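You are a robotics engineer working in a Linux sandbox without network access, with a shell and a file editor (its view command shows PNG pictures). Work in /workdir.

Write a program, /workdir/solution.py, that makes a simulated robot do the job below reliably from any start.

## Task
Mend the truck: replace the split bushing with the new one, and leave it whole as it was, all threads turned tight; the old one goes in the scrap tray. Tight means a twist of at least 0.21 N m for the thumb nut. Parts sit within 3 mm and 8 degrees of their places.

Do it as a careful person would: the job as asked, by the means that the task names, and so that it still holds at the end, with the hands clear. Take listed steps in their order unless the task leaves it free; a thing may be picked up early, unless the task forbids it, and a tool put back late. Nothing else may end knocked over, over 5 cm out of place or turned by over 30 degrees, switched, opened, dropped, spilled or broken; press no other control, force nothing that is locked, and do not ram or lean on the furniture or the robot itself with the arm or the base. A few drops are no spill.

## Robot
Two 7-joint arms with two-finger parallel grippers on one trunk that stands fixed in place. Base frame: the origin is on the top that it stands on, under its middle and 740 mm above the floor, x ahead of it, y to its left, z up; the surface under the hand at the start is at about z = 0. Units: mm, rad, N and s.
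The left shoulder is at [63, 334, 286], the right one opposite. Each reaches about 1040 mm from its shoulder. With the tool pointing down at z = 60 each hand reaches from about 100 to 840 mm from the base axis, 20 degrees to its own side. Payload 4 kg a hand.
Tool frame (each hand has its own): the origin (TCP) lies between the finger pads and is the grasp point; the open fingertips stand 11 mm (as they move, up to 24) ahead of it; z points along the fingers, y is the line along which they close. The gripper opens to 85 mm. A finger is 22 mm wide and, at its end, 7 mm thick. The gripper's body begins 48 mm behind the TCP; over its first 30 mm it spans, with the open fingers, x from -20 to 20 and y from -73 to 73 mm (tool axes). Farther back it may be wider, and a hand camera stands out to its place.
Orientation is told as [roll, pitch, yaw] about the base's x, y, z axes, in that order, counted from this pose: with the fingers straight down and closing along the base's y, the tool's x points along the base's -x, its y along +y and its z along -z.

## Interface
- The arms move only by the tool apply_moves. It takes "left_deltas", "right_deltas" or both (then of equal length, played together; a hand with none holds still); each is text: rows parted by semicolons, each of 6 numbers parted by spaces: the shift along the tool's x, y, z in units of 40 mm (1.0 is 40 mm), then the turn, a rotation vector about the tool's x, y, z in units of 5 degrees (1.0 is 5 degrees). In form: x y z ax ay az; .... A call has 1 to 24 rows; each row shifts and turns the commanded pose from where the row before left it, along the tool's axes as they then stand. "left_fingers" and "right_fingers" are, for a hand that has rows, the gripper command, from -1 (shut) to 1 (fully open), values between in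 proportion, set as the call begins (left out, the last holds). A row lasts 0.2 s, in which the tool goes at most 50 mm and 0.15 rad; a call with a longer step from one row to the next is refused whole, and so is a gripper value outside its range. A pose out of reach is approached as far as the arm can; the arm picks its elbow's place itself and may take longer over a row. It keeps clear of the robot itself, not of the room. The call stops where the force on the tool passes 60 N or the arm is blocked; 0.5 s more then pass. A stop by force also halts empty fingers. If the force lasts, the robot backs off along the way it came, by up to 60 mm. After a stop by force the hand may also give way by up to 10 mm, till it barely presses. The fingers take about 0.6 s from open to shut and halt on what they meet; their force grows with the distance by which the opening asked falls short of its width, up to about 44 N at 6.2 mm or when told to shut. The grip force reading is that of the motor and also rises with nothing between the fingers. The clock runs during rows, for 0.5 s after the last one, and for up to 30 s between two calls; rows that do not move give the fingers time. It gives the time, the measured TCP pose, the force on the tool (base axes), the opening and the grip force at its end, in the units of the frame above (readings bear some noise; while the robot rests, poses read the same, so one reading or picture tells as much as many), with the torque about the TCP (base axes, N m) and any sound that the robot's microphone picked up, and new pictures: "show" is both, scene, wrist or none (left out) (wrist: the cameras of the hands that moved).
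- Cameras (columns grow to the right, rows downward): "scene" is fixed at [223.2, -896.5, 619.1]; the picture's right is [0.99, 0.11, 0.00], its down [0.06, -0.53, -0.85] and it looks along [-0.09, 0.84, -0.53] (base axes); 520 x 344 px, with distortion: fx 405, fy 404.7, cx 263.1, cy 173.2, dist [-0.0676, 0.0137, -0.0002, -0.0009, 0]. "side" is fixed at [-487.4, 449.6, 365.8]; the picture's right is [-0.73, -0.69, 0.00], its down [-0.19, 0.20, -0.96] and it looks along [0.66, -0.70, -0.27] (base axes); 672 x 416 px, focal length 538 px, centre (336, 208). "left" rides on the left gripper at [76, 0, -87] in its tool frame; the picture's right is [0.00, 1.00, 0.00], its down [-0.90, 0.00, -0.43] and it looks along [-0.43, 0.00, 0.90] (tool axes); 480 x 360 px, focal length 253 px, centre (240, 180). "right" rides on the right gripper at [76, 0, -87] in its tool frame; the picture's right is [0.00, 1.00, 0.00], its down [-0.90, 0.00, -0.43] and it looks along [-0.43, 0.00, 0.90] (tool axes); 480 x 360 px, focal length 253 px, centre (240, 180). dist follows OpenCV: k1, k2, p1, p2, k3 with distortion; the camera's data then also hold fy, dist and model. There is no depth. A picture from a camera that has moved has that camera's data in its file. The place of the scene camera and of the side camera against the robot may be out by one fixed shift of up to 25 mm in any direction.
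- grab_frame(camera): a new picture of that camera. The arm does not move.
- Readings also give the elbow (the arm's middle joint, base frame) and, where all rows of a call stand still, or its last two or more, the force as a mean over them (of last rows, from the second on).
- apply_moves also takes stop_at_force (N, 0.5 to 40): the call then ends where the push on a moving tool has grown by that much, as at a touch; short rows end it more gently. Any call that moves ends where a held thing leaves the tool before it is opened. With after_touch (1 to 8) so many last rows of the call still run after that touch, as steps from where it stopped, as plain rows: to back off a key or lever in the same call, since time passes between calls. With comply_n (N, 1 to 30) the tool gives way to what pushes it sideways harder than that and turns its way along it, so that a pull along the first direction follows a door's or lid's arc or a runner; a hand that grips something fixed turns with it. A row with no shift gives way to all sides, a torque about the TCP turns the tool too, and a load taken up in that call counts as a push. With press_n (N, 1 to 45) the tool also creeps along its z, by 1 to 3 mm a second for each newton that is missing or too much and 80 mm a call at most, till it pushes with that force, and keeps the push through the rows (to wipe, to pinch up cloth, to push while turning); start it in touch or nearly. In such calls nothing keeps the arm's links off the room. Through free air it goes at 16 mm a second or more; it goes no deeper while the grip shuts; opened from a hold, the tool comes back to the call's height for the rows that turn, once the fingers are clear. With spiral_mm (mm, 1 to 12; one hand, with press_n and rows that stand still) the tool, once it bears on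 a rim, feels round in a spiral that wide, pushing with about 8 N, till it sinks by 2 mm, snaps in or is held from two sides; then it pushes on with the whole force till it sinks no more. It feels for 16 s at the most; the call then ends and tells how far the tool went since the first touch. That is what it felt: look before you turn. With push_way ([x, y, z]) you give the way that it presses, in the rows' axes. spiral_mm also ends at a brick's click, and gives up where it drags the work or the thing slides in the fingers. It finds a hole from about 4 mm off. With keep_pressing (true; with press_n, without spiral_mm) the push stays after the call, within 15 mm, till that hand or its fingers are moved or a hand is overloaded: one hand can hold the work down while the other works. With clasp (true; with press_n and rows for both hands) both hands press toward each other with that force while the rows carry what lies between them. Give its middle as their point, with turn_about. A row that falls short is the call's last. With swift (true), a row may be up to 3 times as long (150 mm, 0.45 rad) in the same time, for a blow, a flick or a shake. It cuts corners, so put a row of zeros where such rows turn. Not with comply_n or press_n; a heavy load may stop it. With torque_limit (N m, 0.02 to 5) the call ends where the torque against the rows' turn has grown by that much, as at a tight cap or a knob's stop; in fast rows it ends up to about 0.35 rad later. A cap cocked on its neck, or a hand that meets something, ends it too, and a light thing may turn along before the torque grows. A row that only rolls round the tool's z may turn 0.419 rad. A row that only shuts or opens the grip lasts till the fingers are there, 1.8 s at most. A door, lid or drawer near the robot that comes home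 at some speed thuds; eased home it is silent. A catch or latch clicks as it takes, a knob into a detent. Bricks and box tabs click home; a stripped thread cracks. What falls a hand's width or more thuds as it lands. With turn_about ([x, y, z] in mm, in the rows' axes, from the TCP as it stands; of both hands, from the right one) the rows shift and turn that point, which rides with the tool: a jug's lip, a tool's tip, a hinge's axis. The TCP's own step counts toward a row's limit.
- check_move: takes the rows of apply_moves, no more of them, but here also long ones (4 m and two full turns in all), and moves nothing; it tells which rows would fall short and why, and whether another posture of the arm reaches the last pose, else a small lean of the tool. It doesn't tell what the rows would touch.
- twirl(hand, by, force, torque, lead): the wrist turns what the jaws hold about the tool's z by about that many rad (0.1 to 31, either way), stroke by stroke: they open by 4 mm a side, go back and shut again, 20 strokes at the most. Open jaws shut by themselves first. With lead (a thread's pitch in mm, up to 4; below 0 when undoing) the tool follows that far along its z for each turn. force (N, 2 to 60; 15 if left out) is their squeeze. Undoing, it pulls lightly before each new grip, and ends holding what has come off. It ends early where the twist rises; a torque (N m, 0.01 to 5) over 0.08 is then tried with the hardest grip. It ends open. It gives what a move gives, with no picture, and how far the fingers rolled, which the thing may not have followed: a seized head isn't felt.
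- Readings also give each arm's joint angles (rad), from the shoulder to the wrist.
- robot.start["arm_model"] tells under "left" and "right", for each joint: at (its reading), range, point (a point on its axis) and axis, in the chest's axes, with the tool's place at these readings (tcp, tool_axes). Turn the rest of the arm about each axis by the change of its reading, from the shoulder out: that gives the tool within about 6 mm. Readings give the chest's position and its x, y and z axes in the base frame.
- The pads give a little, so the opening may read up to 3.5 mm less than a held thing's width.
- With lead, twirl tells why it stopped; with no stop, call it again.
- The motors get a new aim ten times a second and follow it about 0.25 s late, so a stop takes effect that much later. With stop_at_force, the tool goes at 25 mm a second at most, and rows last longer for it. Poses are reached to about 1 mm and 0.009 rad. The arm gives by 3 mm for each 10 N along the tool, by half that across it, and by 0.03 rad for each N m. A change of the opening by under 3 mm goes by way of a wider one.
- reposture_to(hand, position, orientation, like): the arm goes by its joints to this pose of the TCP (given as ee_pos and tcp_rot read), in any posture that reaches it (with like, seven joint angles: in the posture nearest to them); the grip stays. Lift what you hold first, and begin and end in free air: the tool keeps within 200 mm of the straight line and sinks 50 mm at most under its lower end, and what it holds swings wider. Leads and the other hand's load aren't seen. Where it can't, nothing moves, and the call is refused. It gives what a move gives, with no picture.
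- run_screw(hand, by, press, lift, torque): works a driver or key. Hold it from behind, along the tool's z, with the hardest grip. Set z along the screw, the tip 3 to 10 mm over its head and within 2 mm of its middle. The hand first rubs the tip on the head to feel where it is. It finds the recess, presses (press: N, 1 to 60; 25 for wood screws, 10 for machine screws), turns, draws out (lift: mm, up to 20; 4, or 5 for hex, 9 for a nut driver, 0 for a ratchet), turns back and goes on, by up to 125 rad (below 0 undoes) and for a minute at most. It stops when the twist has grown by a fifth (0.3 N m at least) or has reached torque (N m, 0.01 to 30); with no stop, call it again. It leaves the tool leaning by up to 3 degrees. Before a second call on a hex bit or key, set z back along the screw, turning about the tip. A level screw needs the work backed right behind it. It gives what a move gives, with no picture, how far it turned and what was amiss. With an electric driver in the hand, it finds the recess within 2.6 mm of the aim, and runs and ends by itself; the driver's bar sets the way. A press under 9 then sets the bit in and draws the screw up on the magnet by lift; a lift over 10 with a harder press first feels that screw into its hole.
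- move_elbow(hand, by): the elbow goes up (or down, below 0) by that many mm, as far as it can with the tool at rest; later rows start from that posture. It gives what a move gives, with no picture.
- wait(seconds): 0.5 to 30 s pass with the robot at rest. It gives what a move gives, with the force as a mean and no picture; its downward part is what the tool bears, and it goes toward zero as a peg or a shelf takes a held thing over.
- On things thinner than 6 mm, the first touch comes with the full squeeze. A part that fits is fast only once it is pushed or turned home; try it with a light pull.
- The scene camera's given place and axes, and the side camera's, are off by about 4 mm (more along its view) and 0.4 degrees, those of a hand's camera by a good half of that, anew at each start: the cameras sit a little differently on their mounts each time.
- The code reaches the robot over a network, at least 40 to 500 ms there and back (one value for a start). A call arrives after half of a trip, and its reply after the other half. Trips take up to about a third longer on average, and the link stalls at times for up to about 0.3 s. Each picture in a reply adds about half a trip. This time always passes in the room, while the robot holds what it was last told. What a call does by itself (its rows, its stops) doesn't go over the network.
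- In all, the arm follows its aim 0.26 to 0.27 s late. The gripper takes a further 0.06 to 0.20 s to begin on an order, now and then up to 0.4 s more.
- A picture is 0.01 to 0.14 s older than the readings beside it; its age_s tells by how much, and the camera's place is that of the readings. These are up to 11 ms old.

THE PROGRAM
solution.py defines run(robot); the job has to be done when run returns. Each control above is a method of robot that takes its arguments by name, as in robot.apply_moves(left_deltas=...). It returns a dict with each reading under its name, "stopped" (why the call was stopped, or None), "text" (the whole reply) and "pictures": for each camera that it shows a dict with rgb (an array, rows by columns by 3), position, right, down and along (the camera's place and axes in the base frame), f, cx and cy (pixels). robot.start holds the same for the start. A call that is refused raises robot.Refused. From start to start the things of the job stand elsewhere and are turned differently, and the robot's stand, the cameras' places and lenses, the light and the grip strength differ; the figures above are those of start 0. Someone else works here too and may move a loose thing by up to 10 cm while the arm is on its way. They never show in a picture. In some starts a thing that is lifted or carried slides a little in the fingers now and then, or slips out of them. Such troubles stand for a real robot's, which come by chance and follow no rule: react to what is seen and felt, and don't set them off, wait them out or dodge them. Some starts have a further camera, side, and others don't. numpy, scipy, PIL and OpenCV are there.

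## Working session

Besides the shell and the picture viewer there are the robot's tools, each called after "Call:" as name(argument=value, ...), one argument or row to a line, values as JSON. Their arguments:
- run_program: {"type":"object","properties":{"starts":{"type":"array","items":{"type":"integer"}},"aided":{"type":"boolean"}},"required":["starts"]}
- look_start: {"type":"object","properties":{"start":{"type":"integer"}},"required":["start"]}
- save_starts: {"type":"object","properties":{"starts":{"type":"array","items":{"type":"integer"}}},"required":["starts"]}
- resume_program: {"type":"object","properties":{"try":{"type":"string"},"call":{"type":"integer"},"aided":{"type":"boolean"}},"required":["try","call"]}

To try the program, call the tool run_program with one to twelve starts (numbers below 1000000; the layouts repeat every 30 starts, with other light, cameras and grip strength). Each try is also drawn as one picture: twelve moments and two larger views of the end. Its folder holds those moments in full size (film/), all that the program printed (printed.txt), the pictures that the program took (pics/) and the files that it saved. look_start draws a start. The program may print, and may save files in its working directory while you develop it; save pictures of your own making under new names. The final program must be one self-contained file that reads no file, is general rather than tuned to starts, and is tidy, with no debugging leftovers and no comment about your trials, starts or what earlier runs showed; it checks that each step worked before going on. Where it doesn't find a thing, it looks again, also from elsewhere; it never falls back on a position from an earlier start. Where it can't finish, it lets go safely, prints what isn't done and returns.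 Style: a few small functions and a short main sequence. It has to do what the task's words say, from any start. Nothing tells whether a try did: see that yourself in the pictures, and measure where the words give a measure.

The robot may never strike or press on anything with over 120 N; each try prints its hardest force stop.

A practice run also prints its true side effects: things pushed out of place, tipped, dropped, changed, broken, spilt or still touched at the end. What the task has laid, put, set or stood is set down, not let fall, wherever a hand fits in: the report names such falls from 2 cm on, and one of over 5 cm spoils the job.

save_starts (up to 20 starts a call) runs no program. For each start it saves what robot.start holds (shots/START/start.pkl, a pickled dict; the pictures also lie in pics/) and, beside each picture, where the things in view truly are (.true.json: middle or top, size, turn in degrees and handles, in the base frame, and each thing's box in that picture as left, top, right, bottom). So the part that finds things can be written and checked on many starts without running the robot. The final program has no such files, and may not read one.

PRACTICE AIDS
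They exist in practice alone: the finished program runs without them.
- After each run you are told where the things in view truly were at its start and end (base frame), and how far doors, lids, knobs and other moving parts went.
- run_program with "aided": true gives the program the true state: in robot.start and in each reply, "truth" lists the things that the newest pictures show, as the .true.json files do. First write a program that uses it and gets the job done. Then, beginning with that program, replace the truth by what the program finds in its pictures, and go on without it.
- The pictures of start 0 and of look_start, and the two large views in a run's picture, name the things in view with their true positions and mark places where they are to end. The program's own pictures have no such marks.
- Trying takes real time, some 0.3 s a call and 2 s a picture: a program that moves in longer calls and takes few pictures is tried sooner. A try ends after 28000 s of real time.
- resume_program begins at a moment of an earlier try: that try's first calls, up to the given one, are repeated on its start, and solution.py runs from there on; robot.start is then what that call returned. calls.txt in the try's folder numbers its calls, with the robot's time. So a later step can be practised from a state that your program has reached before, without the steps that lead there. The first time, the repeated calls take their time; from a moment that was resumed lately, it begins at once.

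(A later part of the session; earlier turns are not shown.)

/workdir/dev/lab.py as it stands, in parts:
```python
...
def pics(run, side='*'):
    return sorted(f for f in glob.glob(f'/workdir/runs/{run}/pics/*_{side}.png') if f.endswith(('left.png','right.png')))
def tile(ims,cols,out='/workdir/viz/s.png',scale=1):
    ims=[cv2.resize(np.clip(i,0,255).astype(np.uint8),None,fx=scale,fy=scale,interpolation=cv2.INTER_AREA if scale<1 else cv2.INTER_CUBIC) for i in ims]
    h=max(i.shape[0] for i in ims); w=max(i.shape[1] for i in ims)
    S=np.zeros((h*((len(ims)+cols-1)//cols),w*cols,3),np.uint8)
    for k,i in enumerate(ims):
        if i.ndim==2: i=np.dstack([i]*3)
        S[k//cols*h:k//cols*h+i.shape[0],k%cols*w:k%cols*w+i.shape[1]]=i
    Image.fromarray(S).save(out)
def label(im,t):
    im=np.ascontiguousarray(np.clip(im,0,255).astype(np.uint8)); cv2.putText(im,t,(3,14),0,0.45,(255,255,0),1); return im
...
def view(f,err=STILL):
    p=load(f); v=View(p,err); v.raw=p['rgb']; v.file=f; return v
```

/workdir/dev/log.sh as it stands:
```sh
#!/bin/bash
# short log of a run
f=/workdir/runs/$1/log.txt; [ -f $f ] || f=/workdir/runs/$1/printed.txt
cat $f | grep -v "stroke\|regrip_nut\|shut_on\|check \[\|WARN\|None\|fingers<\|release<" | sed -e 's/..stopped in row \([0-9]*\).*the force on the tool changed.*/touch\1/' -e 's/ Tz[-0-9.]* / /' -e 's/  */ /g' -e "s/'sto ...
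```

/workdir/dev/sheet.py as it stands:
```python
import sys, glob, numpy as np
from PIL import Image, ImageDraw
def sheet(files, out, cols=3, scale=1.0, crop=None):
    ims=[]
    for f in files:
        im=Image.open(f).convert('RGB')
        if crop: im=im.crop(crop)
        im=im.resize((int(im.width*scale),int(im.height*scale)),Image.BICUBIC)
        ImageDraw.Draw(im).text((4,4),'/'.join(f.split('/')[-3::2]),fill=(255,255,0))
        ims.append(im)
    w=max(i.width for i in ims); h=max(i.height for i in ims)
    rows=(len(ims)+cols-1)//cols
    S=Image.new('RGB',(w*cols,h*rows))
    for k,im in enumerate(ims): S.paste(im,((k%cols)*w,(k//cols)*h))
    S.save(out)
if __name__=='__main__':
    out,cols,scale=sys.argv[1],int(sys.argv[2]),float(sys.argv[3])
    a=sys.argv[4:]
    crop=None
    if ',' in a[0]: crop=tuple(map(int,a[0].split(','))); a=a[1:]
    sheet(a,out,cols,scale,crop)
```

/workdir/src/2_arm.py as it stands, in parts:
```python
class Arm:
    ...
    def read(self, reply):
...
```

```bash
cd /workdir && echo ---33; dev/log.sh 018_start33 | awk '/take off the cone/,0' | grep -v "find\|travel<orbit" | head -42; echo ---58;  dev/log.sh 018_start58 | awk '/take off the cone/,0' | grep -v "find" | head -24
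```

```text
---33
== take off the cone bushing
 chosen of 4, cost 15
 208.0 travel<hover_over r 6 [ 484.3 -456.3 267.1] e[-1.9 0.4 0.4] y-149.9 t4.9 F[ 0. -0.4 0.8] w39.9 
 210.1 travel<hover_over r 7 [ 281.6 -354.3 266.6] e[-0. 1.3 -0.1] y-135.2 t5.2 F[-0.3 -0.3 -0.3] w39.9 
 211.5 travel<hover_over r 4 [ 281.6 -355. 147.3] e[-0. 0.6 0.6] y-135.2 t5.3 F[ 0.9 0.2 -0.5] w39.9 
 213.5 pick<take r 3 [ 280.7 -356.6 120.6] e[ 0.7 0.6 -0.2] y-135.3 t4.9 F[-0.3 0.3 -0.1] w39.9 
 216.1 feel<pick r 10 [ 278.7 -358.7 86.5] e[ 0.8 0.6 -0.5] y-135.3 t4.9 F[-0.2 0.2 0.2] w39.9 
 219.5 pick<take r 9 [ 278.1 -358.8 132.6] e[-0.1 0.3 0.2] y-135.1 t4.7 F[-0.2 0. 0. ] w23.6 H[-1.5 0.1 18.8]t2 
 chosen of 250, cost 62
 220.8 travel<park r 2 [ 278.8 -359.4 162.6] e[ 0.7 -0.4 0.1] y-135.1 t4.8 F[ 0.2 -1.5 -0.2] w23.6 H[-1.5 -0.8 18.8]t2 
 223.7 travel<park r 11 [ 62.9 -581.4 163.6] e[0.3 0.1 1.1] y150.1 t5.0 F[ 0.2 -0.3 -0.5] w23.6 H[-1.5 0.2 19.8]t2 
 226.8 travel<park r 0 [ 62.5 -581.5 162.7] e[-0.2 -0. -0.1] y150.2 t4.8 F[-0.1 0.3 0.4] w23.6 H[-1.3 -0. 18.9]t2 
 228.2 travel<park r 4 [ 62.3 -580.2 60.8] e[-0.3 1.3 0.3] y150.2 t4.8 F[-0.4 1.2 0.5] w23.6 H[-2.4 -0.2 19.1]t2 
 look new[422, -604, 18]y107t0 hanger[293, -343, 66]y-44t3 cone[59, -578, 42]y-120t2 washer[480, -461, 3]y-58t0 nut[240, -140, 8]y-94t0 split[276, -361, 48]y-45t2
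 grip cone bushing 0.80 [-0.13 -0.23 -0.43 0. 0.02 -0. ] slid 0.87 [ 3.87 -0.16 -4.37 0. -0.01 -0. ]
 231.5 feel<set_down r 12 [ 62.8 -581.6 18.2] e[ 0.2 -0.1 0.1] y150.1 t5.2 F[ 0.2 -0.1 0.5] w23.6 H[-1.5 -0. 19.4]t2 
 232.9 set_down<park r 4 [ 63. -582.2 61.9] e[ 0.4 -0.7 0.8] y150.1 t5.2 F[-0.7 0.5 -0.7] w23.6 H[-2. -0.5 19.2]t2 
the cone bushing does not come to rest where it should
 chosen of 250, cost 67
 235.3 travel<park r 7 [ 64.2 -582.5 301.3] e[ 1.5 -0.8 -0. ] y150.1 t5.2 F[-0.5 -0.4 0.4] w23.6 H[-1.8 0.3 19.5]t2 
 239.9 travel<park r 20 [161.2 -56.8 301.3] e[ 1. -0.1 -0. ] y-90.3 t5.7 F[-0.8 0.1 0. ] w23.6 H[-2.3 -0.2 19.6]t3 
 243.7 travel<park r 0 [160.7 -56.4 301.1] e[ 0.2 0.3 -0.2] y-89.9 t5.9 F[-0.5 -1. -0.6] w23.6 H[-1.6 0.3 19.4]t3 
 245.7 travel<park r 7 [160.2 -57.5 60.7] e[-0. -0.8 -0.2] y-89.8 t5.9 F[ 0.9 0.2 -1.9] w23.6 H[-1.6 -0.2 19. ]t3 
 look new[422, -604, 18]y107t0 hanger[293, -343, 66]y-44t3 cone[161, -61, 42]y0t3 washer[480, -461, 3]y-58t0 nut[240, -140, 8]y-94t0 split[276, -361, 48]y-45t2
 grip cone bushing 0.69 [ 0.4 1.27 -0.03 0. -0. -0. ] slid 0.79 [ 4.73 1.31 -4.19 0. -0.01 0. ]
 248.7 feel<set_down r 12 [160.6 -57.3 25.1] e[ 0.4 -0.6 7.2] y-89.8 t5.9 F[-0.5 0. 1.4] w23.6 H[-1.7 0.4 19.4]t0 touch11
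 look new[422, -604, 18]y107t0 hanger[293, -343, 66]y-44t3 cone[161, -61, 6]y0t0 washer[480, -461, 3]y-58t0 nut[240, -140, 8]y-94t0 split[276, -361, 48]y-45t2
== take off the wheel hanger
 chosen of 1, cost 37
 253.3 travel<hover_over r 6 [159.4 -49.3 304.6] e[-1.2 1.6 1.2] y-90.1 t5.8 F[ 0.4 -0.2 0.3] w36.2 
 258.9 travel<hover_over r 24 [ 320.8 -261.7 303.8] e[-0.4 -0.6 0.9] y76.9 t11.2 F[ 0.3 -0.3 -0.1] w36.2 
 260.5 travel<hover_over r 5 [ 327.1 -310.8 304.3] e[-0.1 -0.8 0.7] y44.7 t12.6 F[-0.9 0.7 0. ] w36.2 
 262.3 travel<hover_over r 6 [ 326.1 -309.7 124.1] e[-1.3 0.1 0.7] y44.7 t12.7 F[-0.2 0. -0.2] w36.2 
 look new[422, -604, 18]y107t0 hanger[293, -343, 66]y-44t3 cone[161, -61, 6]y0t0 washer[480, -461, 3]y-58t0 nut[240, -140, 8]y-94t0 split[276, -361, 48]y-45t2
 264.5 pick<take r 3 [ 324.3 -311.3 94.5] e[-1. 0.1 0.3] y45.5 t16.4 F[ 0.4 -0.3 -0.3] w36.2 
 267.1 feel<pick r 10 [ 318.3 -319.2 61.7] e[-0.3 -0.9 0.1] y45.4 t16.4 F[-0.3 0.6 0.3] w36.2 
 270.9 pick<take r 10 [ 318.8 -318.4 112.2] e[ 0.3 0.2 -1. ] y45.9 t16.5 F[-0.1 -0.9 -3.5] w23.7 H[34.2 -0.1 5.1]t2 
 chosen of 250, cost 47
 272.5 travel<park r 4 [ 318.7 -319.8 234.7] e[ 0.1 -1.3 1.8] y45.8 t16.6 F[ 0.8 0.1 -4.5] w23.7 H[33.7 0.1 5.6]t2 
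 275.3 travel<park r 11 [ 220.5 -590.8 233.1] e[-0.3 1.2 0.2] y-29.9 t11.4 F[-0.2 0. -3.7] w23.7 H[34.3 -0.5 5.4]t26 
 279.0 travel<park r 0 [ 221. -591.9 233.3] e[ 0.3 -0.2 0.3] y-29.8 t11.5 F[-0.3 0.9 -4.3] w23.7 H[34. -0.1 5.6]t26 
 280.6 travel<park r 5 [ 219.8 -590.6 77. ] e[-1. 1.4 0.5] y-29.9 t11.4 F[ 0.2 0. -3.3] w23.7 H[34.3 0.5 6.3]t26 
---58
== take off the cone bushing
 chosen of 10, cost 3
 198.2 travel<hover_over l 3 [199.3 59.9 146. ] e[-0.4 0.2 -0.1] y150.1 t0.3 F[ 0.2 0.6 -0.2] w39.8 
 200.2 travel<hover_over l 7 [ 139.6 -151.7 145.7] e[-0.1 -1.5 -0.4] y179.6 t0.3 F[0.6 0.6 0. ] w39.8 
 202.2 pick<take l 3 [ 139.2 -149.7 119.9] e[-0.5 0.5 -0.2] y179.6 t0.3 F[-0.5 0.4 0.4] w39.8 
 204.8 feel<pick l 10 [ 139.2 -149.1 85.3] e[-0.5 1.1 -0.8] y-179.9 t0.3 F[0.2 0.5 0. ] w39.8 
 208.4 pick<take l 9 [ 139.2 -149.3 130.8] e[-0.4 0.6 -0.7] y-179.9 t0.3 F[-0.3 0.2 -0.1] w24.2 H[ 0.8 -0.2 17.8]t2 
 chosen of 250, cost 55
 210.3 travel<park l 5 [ 139.2 -149.6 311.1] e[-0.2 0.1 -0.2] y-179.9 t0.3 F[ 0.6 -0.8 0.4] w24.2 H[ 0.8 -0.5 18.1]t2 
 212.3 travel<park l 7 [ -60.1 -260. 311.3] e[0.3 0.3 0. ] y-150.0 t0.2 F[ 0.8 0. -0.1] w24.2 H[ 0.1 0.1 18.3]t2 
 214.3 travel<park l 7 [ -60.6 -260.4 60.4] e[-0.2 -0.1 0.6] y-150.1 t0.2 F[-0.8 -1.3 0.6] w24.2 H[ 0.8 -0.1 18.4]t3 
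 look new[26, -144, 8]y157t0 hanger[165, -149, 66]y-90t3 cone[-60, -260, 42]y-59t3 washer[201, 59, 3]y-119t0 nut[280, -300, 8]y169t0 split[140, -150, 48]y-90t1
 grip cone bushing 0.77 [ 0.28 -0.1 -0.1 -0. -0. -0. ] slid 0.77 [ 0.28 -0.1 -0.1 -0. -0. -0. ]
 217.4 feel<set_down l 12 [ -61.3 -260.2 24.4] e[-0.9 0.1 7.5] y-150.1 t0.1 F[0.2 1. 0.7] w24.2 H[ 0.4 -0. 18.4]t1 touch11
 look new[26, -144, 8]y157t0 hanger[165, -149, 66]y-90t3 cone[-1064, -479, -728]y26t104 washer[201, 59, 3]y-119t0 nut[280, -300, 8]y169t0 split[140, -150, 48]y-90t1
 221.7 travel<orbit l 4 [ -60.9 -259.7 200.5] e[0.3 0.4 0.5] y-150.1 t0.2 F[-0.4 0.5 -0.9] w36.9 
 222.7 travel<orbit l 2 [ -60.8 -257.5 200.1] e[-0.1 0.2 0.1] y-146.8 t0.2 F[0.1 0. 0.9] w36.9 
 look new[26, -144, 8]y157t0 hanger[165, -149, 66]y-90t3 cone[-1057, -547, -729]y100t99 washer[201, 59, 3]y-119t0 nut[280, -300, 8]y169t0 split[140, -150, 48]y-90t1
 224.4 travel<orbit l 4 [ -60.5 -258.2 331. ] e[ 0.3 -0.5 1. ] y-146.8 t0.3 F[ 0.3 -0.7 -0.5] w36.9 
 look new[26, -144, 8]y157t0 hanger[165, -149, 66]y-90t3 cone[-1057, -547, -729]y100t99 washer[201, 59, 3]y-119t0 nut[280, -300, 8]y169t0 split[140, -150, 48]y-90t1
 227.7 travel<orbit l 12 [ -60.3 -258.4 329.4] e[ 0.4 -0.7 -0.9] y123.6 t0.2 F[0.6 0.7 0.3] w36.9 
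 look new[26, -144, 8]y157t0 hanger[165, -149, 66]y-90t3 cone[-1057, -547, -729]y100t99 washer[201, 59, 3]y-119t0 nut[280, -300, 8]y169t0 split[140, -150, 48]y-90t1
== take off the wheel hanger
 229.1 travel<make_way_for l 2 [ -61. -257.5 349.6] e[-0.4 0.4 -0.4] y123.6 t0.2 F[-0.4 -0.4 0.3] w36.9 
```

```bash
cd /workdir && python3 dev/sheet.py viz/s.png 2 0.6 runs/018_start{33,58,49,36,34,37}/bench.png
```

```text
(no output)
```

View /workdir/viz/s.png

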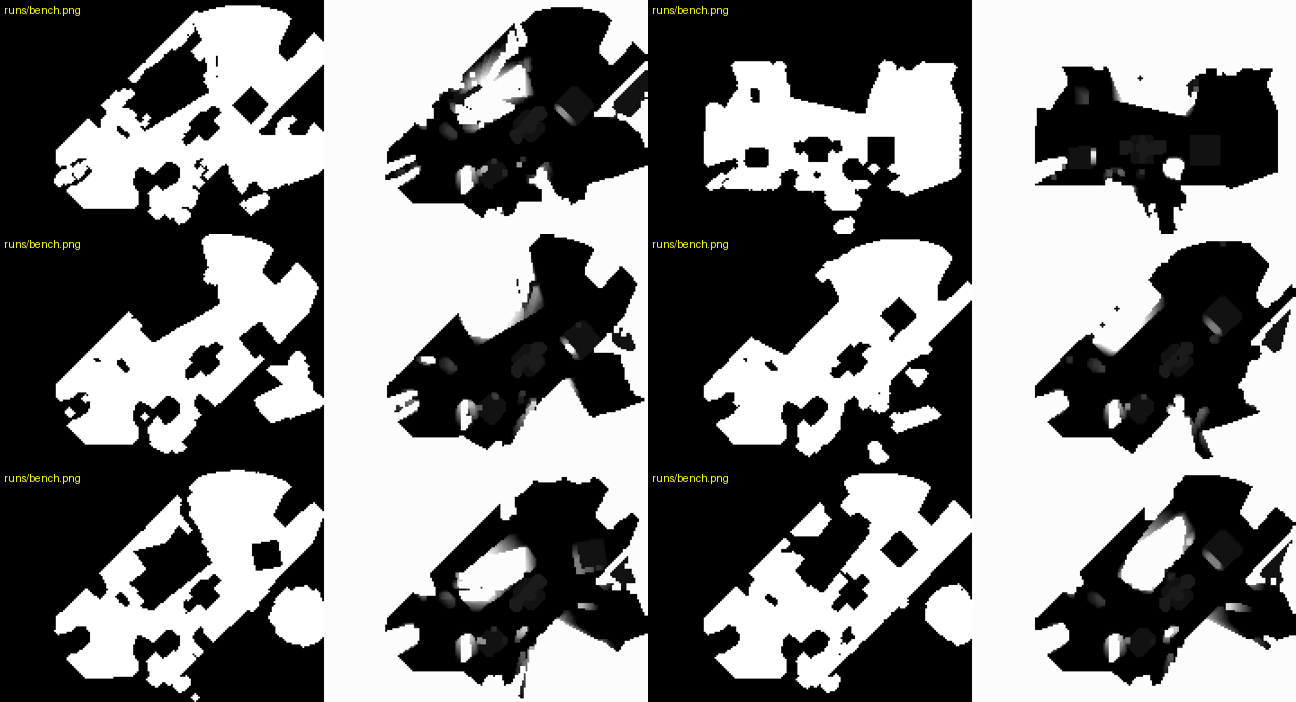

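```bash
cd /workdir && cat > dev/t2.py <<'EOF'
exec(open('/workdir/dev/lab.py').read())
ims=[]
for s in (33,34,36,37,42,44,46,49,50,58,82,38):
    F=[f for f in pics(f'018_start{s}') if '000_' not in f][:6]
    for f in [F[0],F[1]]+F[2:6:2][:2] if len(F)>4 else [F[0],F[1],F[-1],F[-1]]:
        v=view(f); im=v.raw.astype(float).copy()
        e=v.table^ndimage.binary_erosion(v.table,iterations=2)
        im[e]=(255,0,255)
        ims.append(label(im,f'{s} {f[-13:-4]}'))
tile(ims[:24],4,scale=0.72); tile(ims[24:],4,'/workdir/viz/s2.png',scale=0.72)
EOF
python3 dev/t2.py
```

```text
(no output)
```

View /workdir/viz/s.png

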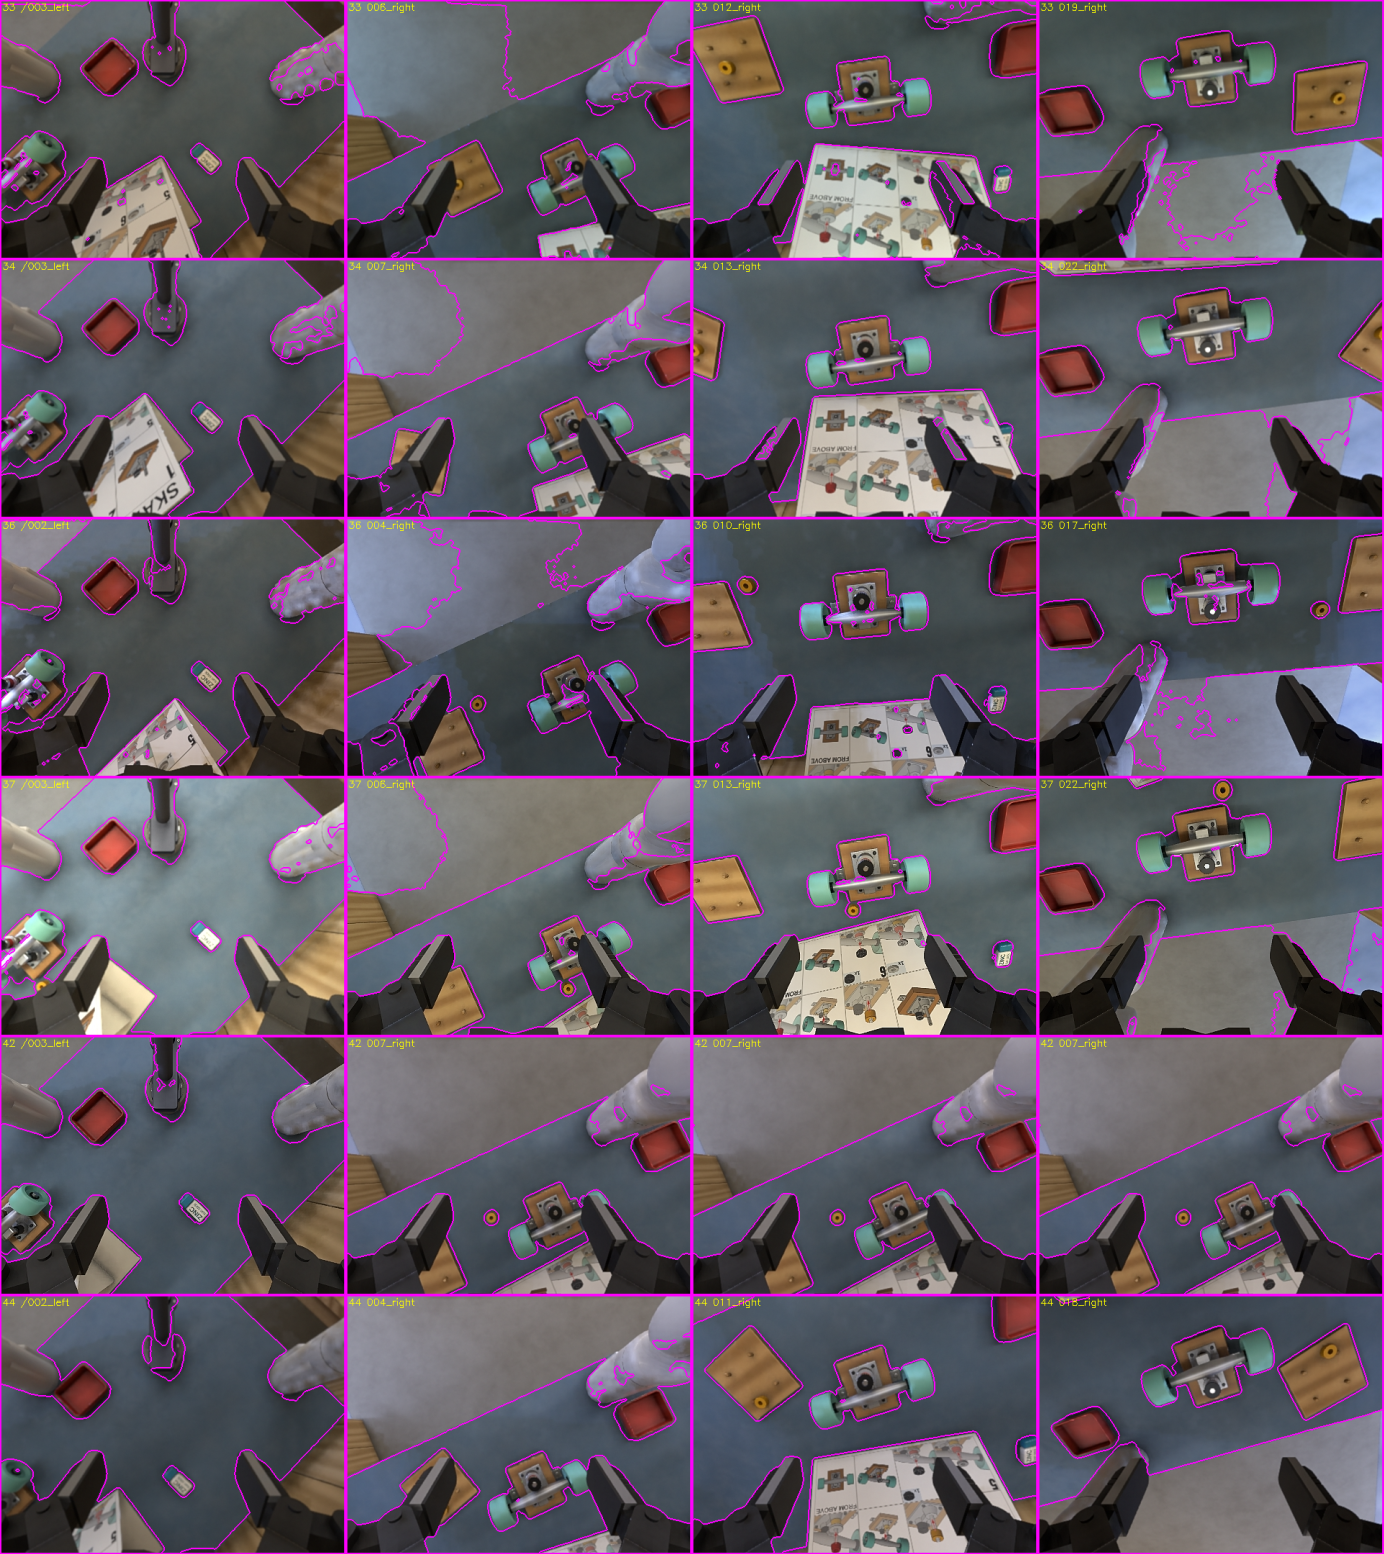

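```bash
cd /workdir && L(){ dev/log.sh 018_start$1 | sed -e 's/ F\[/ F[/' -e 's/look .*\('$2'\[[^ ]*\).*/look \1/' ; }; echo ---36; L 36 cone | awk '/take off the cone/,0' | head -12; grep -m3 -A3 "shut_on" <(awk '/take off the cone/,0' runs/018_start36/printed.txt) | head -2 | cut -c1-200; echo ---37; L 37 cone | awk '/mount the cone/,0' | head -62 | grep -v "thread<mount\|chosen"; echo --- 50; L 50 nut | awk '/screw on the/,0' | head -24
```

```text
---36
== take off the cone bushing
 chosen of 4, cost 17
 197.0 travel<hover_over r 3 [ 483.9 -435.4 147. ] e[ 0.9 -1.7 0.3] y-120.0 t5.0 F[-0.9 0.6 0.2] w39.5 
 198.8 travel<hover_over r 6 [ 280.9 -357. 146.4] e[-0.1 -1.4 -0.3] y-134.9 t4.8 F[ 0.2 0. -0.7] w39.5 
 200.7 pick<take r 3 [ 279.3 -357.2 121.1] e[-0.1 0. 0.3] y-134.9 t5.2 F[-0.4 0.5 -0.6] w39.5 
 203.3 feel<pick r 10 [ 276.5 -359.3 88.1] e[-0.8 0. 1.1] y-134.9 t5.2 F[0.3 0.8 0.1] w39.5 
 206.5 pick<take r 9 [ 277.2 -359.2 103.9] e[ 0.2 0.1 -29. ] y-134.8 t4.7 F[ 0.3 -0.2 0.9] w9.7 H[ 1.5 -0.2 35.9]t3 [, 'stopped in row 8 (right hand): the force on the tool passed its limit at 65 N (t
the cone bushing has slipped out of the fingers
 207.6 travel<orbit r 4 [ 277.1 -359.3 105.8] e[ -0.1 -0.1 -94.2] y-134.9 t4.5 F[-0.1 0.1 -5.5] w9.7 [, 'stopped in row 3 (right hand): the force on the tool passed its limit at 73 N (the readings are
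 208.5 travel<orbit r 4 [ 277.2 -359.4 107.1] e[ 0. -0.2 -92.9] y-135.0 t4.3 F[ 0.5 1.3 -2.8] w9.7 [, 'stopped in row 2 (right hand): the force on the tool passed its limit at 70 N (the readings are f
 209.5 travel<orbit r 4 [ 276.9 -359.9 108.1] e[ -0.3 -0.7 -91.9] y-135.0 t4.3 F[-0.6 2. 0.3] w9.7 [, 'stopped in row 2 (right hand): the force on the tool passed its limit at 72 N (the readings are f
the right hand does not get to [ 277. -359. 200.]
 204.5 fingers<shut_on      r  1 [ 276.5 -359.4   88.2] e[-0.5 -0.1  0.9] y-134.9 t5.2 F[ 0.5 -0.8  1. ] Tz-0.01 w23.0 sw-5 j[-13, 17, -12, 141, 17, 26, 30]  
 206.5 pick<take            r  9 [ 277.2 -359.2  103.9] e[  0.2   0.1 -29. ] y-134.8 t4.7 F[ 0.3 -0.2  0.9] Tz-0.04 w9.7 sw-5 j[-16, 14, -15, 140, 14, 30, 34] H[ 1.5 -0.2 35.9]t3 ['stops so far: 1, th
---37
== mount the cone bushing
 471.4 travel<hover_over r 6 [ 326.8 -309.4 332.2] e[ 0.8 -0. -0.1] y45.0 t13.0 F[0.3 0.3 0.3] w36.2 
 474.0 travel<hover_over r 8 [256.8 -29. 330.6] e[-1.6 2.9 -1.7] y90.1 t5.0 F[0.4 0.1 0.1] w36.2 
 476.3 travel<hover_over r 7 [255.3 -31.7 85.7] e[-3.1 0.2 -0. ] y90.0 t5.1 F[ 0.1 -0.5 -0.1] w36.2 
 look cone[258,
 find cone bushing: 0.98 [258.5 -39.1 -0.7] [0. 0. 0.] [0.94]
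 480.0 pick<take r 3 [256.9 -35. 60.4] e[-1.6 -0.8 0.6] y90.1 t5.0 F[-0.1 0.2 -0.7] w39.4 
 481.3 pick<take r 2 [259.2 -34.2 60.9] e[0.7 0. 1.1] y90.0 t5.0 F[ 0.2 0.4 -0.4] w39.4 
 482.6 pick<take r 2 [257.9 -34.8 59.6] e[-0.6 -0.6 -0.2] y90.1 t5.0 F[-0.2 0.1 0. ] w39.4 
 485.4 feel<pick r 10 [258.8 -38.6 25.6] e[ 0.3 -1.4 -0.4] y90.1 t5.0 F[ 0.1 -0.1 -0.2] w39.4 
 489.0 pick<take r 6 [260.7 -38.2 50.1] e[ 2.1 -0.6 -0.8] y90.1 t5.0 F[ 1.2 -0.4 0. ] w23.7 H[-1.9 -0.3 20. ]t1 
 491.8 travel<approach r 8 [261.4 -39.3 342.3] e[ 2.2 -1.5 -2. ] y90.1 t5.0 F[-0.1 -0.4 0. ] w21.2 H[-1.6 0.4 26.3]t7 
 494.7 travel<approach r 10 [ 274.7 -361. 345.5] e[-1.9 -0.1 1.2] y45.0 t5.1 F[ 0. 0.4 -0.1] w21.2 H[-1.9 0.5 26.4]t7 
 496.8 travel<approach r 6 [ 277.9 -359.8 133.9] e[ 1.3 1.1 -0.4] y45.1 t5.0 F[ 0. -0.7 0. ] w21.2 H[-1.6 0.5 26.9]t6 
 look cone[277,
 grip cone bushing 0.48 [-0.3 0.09 0.01 0. 0. 0. ] slid 0.57 [-1.5 -0.19 -5.06 0. 0. 0. ]
 501.6 feel<thread r 8 [ 276.5 -360.4 115.5] e[-0.2 0.4 0.3] y45.0 t5.0 F[-1.7 -0.1 2.6] w21.2 H[-1.5 -0.1 26.5]t7 
 504.0 feel<thread r 17 [ 276.6 -360.4 106.1] e[-0.1 0.4 21.7] y45.0 t4.9 F[-0.9 0.7 -0.1] w21.1 H[-1.5 -0.1 27.1]t5 touch8
 505.6 feel<thread r 12 [ 276.3 -360.5 102.4] e[-0.3 -0.1 17.7] y45.0 t4.9 F[ 0.6 0.4 -1.8] w21.1 H[-1.8 -0.2 27.3]t5 touch3
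 507.5 feel<thread r 10 [ 276.3 -360.7 95.5] e[-0. -0.2 10.8] y45.0 t4.9 F[-0.8 -0.1 0.6] w21.1 H[-1.9 -0.1 27.4]t5 touch6
the cone bushing does not go down the kingpin
 look cone[277,
 grip cone bushing 0.48 [-0.3 0.01 -0.07 0. 0. 0. ] slid 0.64 [-2.09 -0.58 -5.04 -0. -0.01 -0. ]
 515.1 feel<thread r 8 [ 276.6 -360.2 115.4] e[-0.4 0.4 0. ] y45.1 t4.8 F[-3.3 -0.1 0.9] w21.1 H[-1.3 -0.2 27.4]t4 
 518.3 feel<thread r 17 [ 276.8 -359.9 95.5] e[-0.2 0.7 10.8] y45.0 t4.7 F[-0.8 0.1 1.3] w21.1 H[-1.6 0.5 27.5]t4 touch12
 519.8 feel<thread r 7 [ 276.8 -359.8 95.5] e[ 0. 0.1 10.7] y45.0 t4.7 F[-1. -0.3 1.4] w21.1 H[-0.8 -0.3 27.5]t4 touch3
 521.0 feel<thread r 7 [ 276.8 -359.8 95.5] e[ 0. -0. 10.7] y45.0 t4.7 F[-0.2 -0.1 1.1] w21.1 H[-0.8 -0.3 27.5]t4 touch2
the cone bushing does not go down the kingpin
 look cone[276,
 grip cone bushing 0.55 [-0.08 -0.05 -0.09 -0. 0. 0. ] slid 0.75 [-1.63 -0.55 -4.91 -0. 0. 0. ]
 528.5 feel<thread r 8 [ 276.9 -360.3 115.3] e[-0.1 0.1 0. ] y45.1 t4.8 F[-3.9 1. 1.3] w21.1 H[-1.2 0. 27.3]t4 
 530.0 feel<thread r 17 [ 276.7 -360.3 112.7] e[-0.3 0.1 27.9] y45.0 t4.8 F[-3.8 1.6 -0.1] w21.1 H[-1.3 -0.1 27.7]t4 touch3
 533.0 feel<thread r 15 [ 276.8 -359.9 95.5] e[ 0.1 0.4 10.6] y45.0 t4.8 F[-2.9 -1. 0.7] w20.5 H[-1. -0.2 27.5]t4 touch11
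 534.3 feel<thread r 7 [ 276.8 -359.8 95.5] e[ 0. 0.1 10.6] y45.0 t4.9 F[-2.5 -0.9 2. ] w20.5 H[-1.7 0.4 27.5]t4 touch2
the cone bushing does not go down the kingpin
 look cone[277,
 grip cone bushing 0.55 [-1.41 -0.24 0.01 0. -0. 0. ] slid 0.72 [-2.48 0.03 -5.13 0. -0. -0. ]
 542.0 feel<thread r 8 [ 277.6 -359.9 115.4] e[-0.3 -0.6 -0. ] y45.6 t4.7 F[-3.4 0.3 0.5] w19.9 H[-0.4 0.3 28.5]t1 
 545.3 feel<thread r 17 [ 277.5 -359.9 95.9] e[-0.4 -0.6 11. ] y45.6 t4.7 F[-3. 0.6 2.2] w19.9 H[-0.5 0.2 28. ]t1 touch12
 546.6 feel<thread r 7 [ 277.6 -359.7 96.2] e[ 0.1 0.2 11.4] y45.6 t4.7 F[-3.1 1.9 2.7] w19.5 H[-0.3 0.1 28.3]t2 touch2
 547.9 feel<thread r 7 [ 277.2 -359.2 97.9] e[-0.4 0.5 13.1] y45.5 t4.6 F[-2.9 1.5 0.8] w9.7 H[-1. 0.2 29.9]t3 touch2
the cone bushing has slipped out of the fingers
 549.4 travel<orbit r 4 [ 277.3 -359.1 99. ] e[ 0.1 0.1 -101. ] y45.6 t4.7 F[-0.4 0.7 -1.1] w9.7 [, 'stopped in row 2 (right hand): the force on the tool passed its limit at 68 N (the readings are fro
 550.6 travel<orbit r 4 [ 277.2 -359.3 100.8] e[ 0. -0.1 -99.2] y45.7 t4.7 F[-0.3 0.9 1.6] w9.7 [, 'stopped in row 2 (right hand): the force on the tool passed its limit at 76 N (the readings are from
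 551.8 travel<orbit r 4 [ 277.1 -359.2 101.3] e[ -0.1 0. -98.7] y45.7 t4.8 F[-0.4 0.3 -3.7] w9.7 [, 'stopped in row 2 (right hand): the force on the tool passed its limit at 70 N (the readings are fro
the right hand does not get to [ 277. -359. 200.]
 553.4 travel<orbit r 4 [ 276.9 -359.6 102. ] e[ -0.2 -0.4 -98. ] y45.7 t4.8 F[-1.5 0.1 2.3] w9.7 [, 'stopped in row 2 (right hand): the force on the tool passed its limit at 67 N (the readings are fr
 554.5 travel<orbit r 4 [ 276.8 -359.4 102.6] e[ -0.3 -0.2 -97.4] y45.6 t4.7 F[ 0.2 0.4 -1.7] w9.7 [, 'stopped in row 2 (right hand): the force on the tool passed its limit at 76 N (the readings are f
 555.8 travel<orbit r 4 [ 276.8 -359.8 103.3] e[ -0.3 -0.6 -96.7] y45.6 t4.7 F[-0.3 -0.2 0.5] w9.7 [, 'stopped in row 2 (right hand): the force on the tool passed its limit at 68 N (the readings are f
the right hand does not get to [ 277. -359. 200.]
--- 50
== screw on the thumb nut
 chosen of 10, cost 1
 509.3 travel<hover_over l 4 [ 27.9 -175.6 157. ] e[ 0.8 0.6 -1.6] y180.0 t0.3 F[ 0.5 -0.4 -0.4] w39.6 
 510.8 travel<hover_over l 3 [ 27.7 -175.1 91.2] e[0.6 1.1 0.3] y-180.0 t0.2 F[ 0.1 -0.4 -0.5] w39.6 
 look nut[19,
 find thumb nut: 0.93 [ 19.5 -180.7 1.2] [0. 0. 0.] [0.82]
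 514.1 pick<take l 3 [ 19.4 -181.2 65.5] e[ 0.6 -0.4 0.6] y-180.0 t0.2 F[-0.4 0.1 0.5] w44.6 
 517.0 feel<pick l 10 [ 17.5 -181.4 31.2] e[-1.3 -0.6 0.3] y-179.9 t0.2 F[ 0.6 0.2 -0.8] w44.6 
 521.0 pick<take l 6 [ 17.8 -182.4 57. ] e[-0.6 -1.4 1. ] y-180.0 t0.1 F[ 0.3 -0.6 -0.1] w15.3 H[ 3.1 9.6 45. ]t45 
the thumb nut has slipped out of the fingers
 522.4 travel<orbit l 5 [ 17.2 -183.9 58.8] e[ -1. -2.5 -141.2] y180.0 t0.3 F[-0.5 -0.5 2.3] w0.0 ['stopped in row 1 (left hand): the held thing left the tool; the commanded pose is now the measured o
 524.2 travel<orbit l 5 [ 20.2 -181.2 198.9] e[ 2. 0.2 -1.1] y-179.9 t0.3 F[-0.5 -0.6 0.8] w0.0 
 526.3 travel<orbit l 6 [ 19.8 -181.5 198.4] e[ 0.6 0.9 -1.6] y-139.6 t0.3 F[0.3 0.5 0. ] w0.0 
 look nut[20,
 find thumb nut: 0.89 [ 19.9 -182.2 -2.2] [0. 0. 0.] [0.67]
 chosen of 10, cost 13
 528.7 travel<hover_over l 3 [ 19.4 -181.4 260.9] e[-0. 0.7 1.4] y-139.7 t0.2 F[ 0. -0.5 0.7] w0.0 
 533.8 travel<hover_over l 21 [ 19.9 -182.8 258.5] e[-0.3 -1. -1. ] y60.3 t0.4 F[ 0.2 -0.4 0.7] w0.0 
 535.7 travel<hover_over l 5 [ 20.5 -180. 91.8] e[0.3 1.8 0.9] y59.8 t0.3 F[ 0.7 0.6 -0.4] w0.0 
 look nut[20,
 find thumb nut: 0.87 [ 19.6 -183.1 2.2] [0. 0. 0.] [0.84]
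 539.1 pick<take l 3 [ 20.1 -181. 65.2] e[0. 1. 0.3] y59.8 t0.3 F[ 0.3 0.7 -0.1] w44.7 
 542.0 feel<pick l 10 [ 19. -181.6 29.8] e[-1.1 0.4 -1.1] y60.3 t0.3 F[-0.5 -0.2 0.7] w44.7 
 546.0 pick<take l 6 [ 19.2 -182.3 55.2] e[-0.6 -0.4 -0.4] y60.3 t0.3 F[ 0.1 -0.2 0.2] w30.3 H[-0.7 -0.4 22.2]t1 
```

```bash
cd /workdir && L(){ dev/log.sh 018_start$1 | sed -e 's/look .*\('$2'\[[^]]*\][^ ]*\).*/look \1/' -e 's/ e\[[^]]*\]//' ; }; echo ---44; L 44 new | awk '/mount the new/,0' | head -16| grep -v travel; echo ---46; L 46 new | awk '/mount the new/,/mount the wheel/' | head -40 | cut -c1-170; echo ---82; L 82 new | awk '/mount the new/,/mount the wheel/' | grep -v "travel\|thread" | head -20; echo ---49;  L 49 hanger | awk '/mount the wheel/,/mount the cone/' | grep  "thread\|grip\|look\|find\|does" | head -30
```

```text
---44
== mount the new bushing
 chosen of 91, cost 50
 look new[501, -612, 18]y-57t0
 find new bushing: 0.92 [ 500.9 -613. 8.9] [0. 0. 0.] [0.79]
 352.3 pick<take r 3 [ 501.6 -612.6 67.4] y60.1 t0.2 F[-0.9 0.2 -0.5] w39.7 
 355.1 feel<pick r 10 [ 500.8 -613.2 33.3] y60.1 t0.2 F[0.2 0.8 0.5] w39.7 
 358.3 pick<take r 6 [ 500.1 -613.9 57.6] y60.1 t0.2 F[-0.3 -0.4 -0.2] w25.0 H[-5.7 -0. 15.6]t3 
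 chosen of 10, cost 0
---46
== mount the new bushing
 373.9 travel<make_way_for r 24 [ 54.6 -58.8 115.7] y154.2 t25.6 F[ 0.3 -0.9 -0.2] w38.8 ["right hand out of reach, approached as far as the arm can: row 4 (row 4: the ar
 374.9 travel<make_way_for r 24 [ 54.4 -59.3 115.4] y154.3 t25.8 F[ 0.4 0.5 -0.2] w38.8 ["right hand out of reach, approached as far as the arm can: row 1 (row 1: the arm
 376.0 travel<make_way_for r 24 [ 54.3 -59.3 115.4] y154.3 t25.8 F[-0.8 0.2 -0.3] w38.8 ["right hand out of reach, approached as far as the arm can: row 1 (row 1: the arm
the right hand does not get to [ 410. -474. 350.]
 409.4 travel<make_way_for r 7 [ 56.1 -59.4 351.4] y154.3 t25.7 F[-0.6 0.5 0.2] w38.8 
 412.1 travel<make_way_for r 0 [ 54.7 -59.6 350.2] y154.3 t25.8 F[-0.3 1.1 0. ] w38.8 
 419.7 travel<make_way_for r 23 [ 376.4 -116.3 325.1] y64.9 t14.2 F[-0.6 1.5 0.4] w38.8 [, 'stopped in row 15 (left hand): the force on the tool passed its limit at 62 N 
 422.8 travel<make_way_for r 11 [ 408.6 -474. 343.4] y-0.3 t2.1 F[-0.5 1.2 0. ] w38.8 []
 424.1 travel<make_way_for r 2 [ 409.7 -473.7 345.5] y-0.3 t1.4 F[ 0. 1. -0.4] w38.8 []
the right hand does not get to [ 410. -474. 350.]
 chosen of 78, cost 77
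 432.0 travel<hover_over r 0 [ 410.2 -474.1 349.1] y0.1 t0.3 F[-0.5 -0.2 0.3] w38.8 []
 437.4 travel<hover_over r 23 [ 584.2 -431.9 348.1] y-179.8 t5.1 F[-0.5 1.2 0. ] w38.8 []
 439.6 travel<hover_over r 7 [ 584.6 -431.8 86.1] y-179.9 t5.1 F[ 0.3 -0.3 0.5] w38.8 []
 look new[569, -433, 18]y-15t0
 find new bushing: 0.93 [ 567.7 -433.1 8.5] [0. 0. 0.] [0.93]
 443.3 pick<take r 3 [ 572.5 -433.9 68.8] y-179.9 t5.1 F[ 0.3 -0.1 0.3] w40.1 []
 446.1 feel<pick r 10 [ 569.8 -433. 34.4] y-179.9 t5.1 F[-0.1 0.2 0.4] w40.1 []
 449.6 pick<take r 6 [ 570. -433. 59.1] y-179.9 t5.1 F[-0.3 0.5 -0.4] w25.2 H[ 0.5 0. 17.1]t0 []
 chosen of 4, cost 1
 451.8 travel<approach r 5 [ 570.6 -433.2 223.9] y-179.9 t5.0 F[-0.6 -0.9 0.3] w25.2 H[ 0.9 -0.2 16.9]t0 []
 454.2 travel<approach r 8 [ 277.5 -359.5 223.4] y-165.0 t5.0 F[0.4 0.3 0. ] w25.2 H[ 0.9 0.3 17.4]t0 []
 457.1 travel<approach r 0 [ 277.1 -360.6 224.3] y-165.0 t5.0 F[-0.1 -0.4 -0.2] w25.2 H[ 1.3 0.3 17.3]t0 []
 458.5 travel<approach r 3 [ 276.9 -359.6 134.9] y-165.0 t5.0 F[-0.1 0.1 1. ] w25.2 H[ 0.5 0.1 16.9]t0 []
 look new[276, -360, 118]y1t0
 grip new bushing 0.89 [ 0.05 0.46 -0.25 -0. 0.01 -0. ] slid 0.89 [ 0.05 0.46 -0.25 -0. 0.01 -0. ]
 460.7 thread<mount r 4 [ 278.3 -359.8 124.2] y-165.0 t5.4 F[ 0.5 -0.1 -0.2] w25.2 H[ 1.3 0.1 17.2]t0 []
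 462.0 thread<mount r 2 [ 278.4 -359.8 124.2] y-165.0 t5.9 F[ 0.2 -0.2 -0.9] w25.2 H[ 1.3 0.1 17.2]t1 []
 463.2 thread<mount r 2 [ 277.4 -360.2 124.2] y-164.7 t5.9 F[ 0.1 1.4 -0.1] w25.2 H[ 1.4 -0.3 17.1]t1 []
 465.8 feel<thread r 8 [ 277.3 -360. 117.8] y-164.7 t5.9 F[-0.6 0.3 -0.6] w25.2 H[ 0.5 -0.3 16.8]t1 [,touch8
 469.1 feel<thread r 24 [ 276.8 -360. 97.7] y-164.7 t5.9 F[ 0.2 -0.5 -0.6] w25.2 H[ 0.9 -0.2 16.7]t1 [,touch12
 473.5 feel<thread r 18 [ 277.1 -360.3 65.8] y-164.7 t6.0 F[-2.4 -1.8 0.3] w25.2 H[ 0.5 0.4 16.8]t1 []
== mount the wheel hanger
---82
== mount the new bushing
 chosen of 10, cost 92
 look new[211, -436, 18]y8t0
 find new bushing: 1.00 [ 210.1 -435.6 8. ] [0. 0. 0.] [0.88]
 347.6 pick<take l 3 [ 210.8 -415.8 65.8] y90.1 t19.7 F[-1.3 -0.1 -0.2] w39.5 
 349.0 pick<take l 2 [ 211. -415.8 66. ] y90.1 t19.7 F[-0.5 0. -1.2] w39.5 
 350.4 pick<take l 2 [ 209.8 -416.1 66.7] y90.1 t19.7 F[-0.3 -0.3 -0.4] w39.5 
 353.4 feel<pick l 10 [ 210. -427.3 34.8] y90.1 t20.1 F[0.1 0.7 0.4] w39.5 
 357.0 pick<take l 6 [ 209.7 -427. 59.6] y90.1 t20.1 F[-0.7 -0.4 0.1] w24.9 H[ 1.5 -0.3 19.3]t1 
 chosen of 10, cost 0
 look new[140, -151, 118]y8t1
 grip new bushing 0.73 [-0.07 0.13 0.08 -0. 0.01 0. ] slid 0.73 [-0.07 0.13 0.08 -0. 0.01 0. ]
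== mount the wheel hanger
---49
 look hanger[296, -167, 28]y-30t25
 find wheel hanger: 0.83 [ 287.9 -180.5 7.3] [ 0.1 -24.9 60.3] 
 look hanger[291, -343, 120]y-45t0
 grip wheel hanger 0.67 [-0.84 0.75 1.58 0. 0.03 0. ] slid 0.71 [-0.86 0.8 1.66 0. 0.03 0. ]
 460.4 thread<mount r 4 [ 318.6 -318.7 107.6] y45.1 t10.8 F[-0.8 -0.3 -4.3] w23.7 H[35.1 -0.4 4.3]t2 
 461.5 thread<mount r 2 [ 318.9 -318.7 107.7] y45.1 t10.8 F[ 0.2 0.5 -3.5] w23.7 H[35.3 -0.2 4.4]t2 
 462.5 thread<mount r 2 [ 317.9 -317.4 106.4] y45.1 t10.8 F[-0.1 -0.6 -4.8] w23.7 H[35.6 -0.4 4.2]t2 
 464.8 feel<thread r 8 [ 318.5 -318. 100. ] y45.1 t10.8 F[-0.5 0.3 -4.3] w23.7 H[35.4 0.4 4.7]t2 
 468.1 feel<thread r 20 [ 318.6 -318.2 77.4] y45.1 t10.8 F[-1.5 -0.4 -3.9] w23.7 H[34.6 -0.1 5. ]t2 touch14
 469.8 feel<thread r 9 [ 318.9 -318.5 72.2] y45.0 t10.9 F[-2.7 -1.2 -3.3] w23.7 H[35.5 -0.4 4. ]t2 touch5
 471.1 feel<thread r 6 [ 318.2 -318.8 70.2] y45.1 t11.1 F[-2.1 -2.7 -5.8] w23.7 H[35.5 0. 4.1]t2 touch3
 473.6 thread<mount r 9 [ 318.1 -316. 119.2] y44.9 t10.4 F[-0.9 0.4 -4.6] w23.7 H[35.2 0. 4.6]t2 
the wheel hanger does not go down the kingpin
 look hanger[293, -341, 121]y-45t2
 grip wheel hanger 0.76 [ 0. -0.24 -0.64 0. -0.01 -0. ] slid 0.76 [ 0. -0.24 -0.64 0. -0.01 -0. ]
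 475.6 thread<mount r 4 [ 317.9 -317.5 108.6] y45.4 t10.9 F[-1. 0.1 -5.1] w23.7 H[35.4 -0.2 4.4]t2 
 476.6 thread<mount r 2 [ 317.9 -317.5 108.5] y45.4 t10.9 F[-0.5 -0.9 -4.4] w23.7 H[35.5 -0.2 4.3]t2 
 477.7 thread<mount r 2 [ 317.9 -317.6 108. ] y44.9 t10.7 F[-0.3 -0.5 -4.6] w23.7 H[34.6 0.3 4.5]t2 
 479.9 feel<thread r 8 [ 318.4 -318.8 99.7] y44.9 t10.7 F[-0.3 0.3 -3.7] w23.7 H[35.6 0.1 4.4]t2 
 484.4 feel<thread r 20 [ 317.8 -318.7 65.6] y44.9 t10.8 F[ 0. -0.2 -4.4] w23.7 H[35.2 -0.4 4.3]t2 touch19
 look hanger[293, -343, 66]y-45t3
 find wheel hanger: 0.79 [ 276.1 -359.3 55.7] [ 0. 3.3 45.1] 
```

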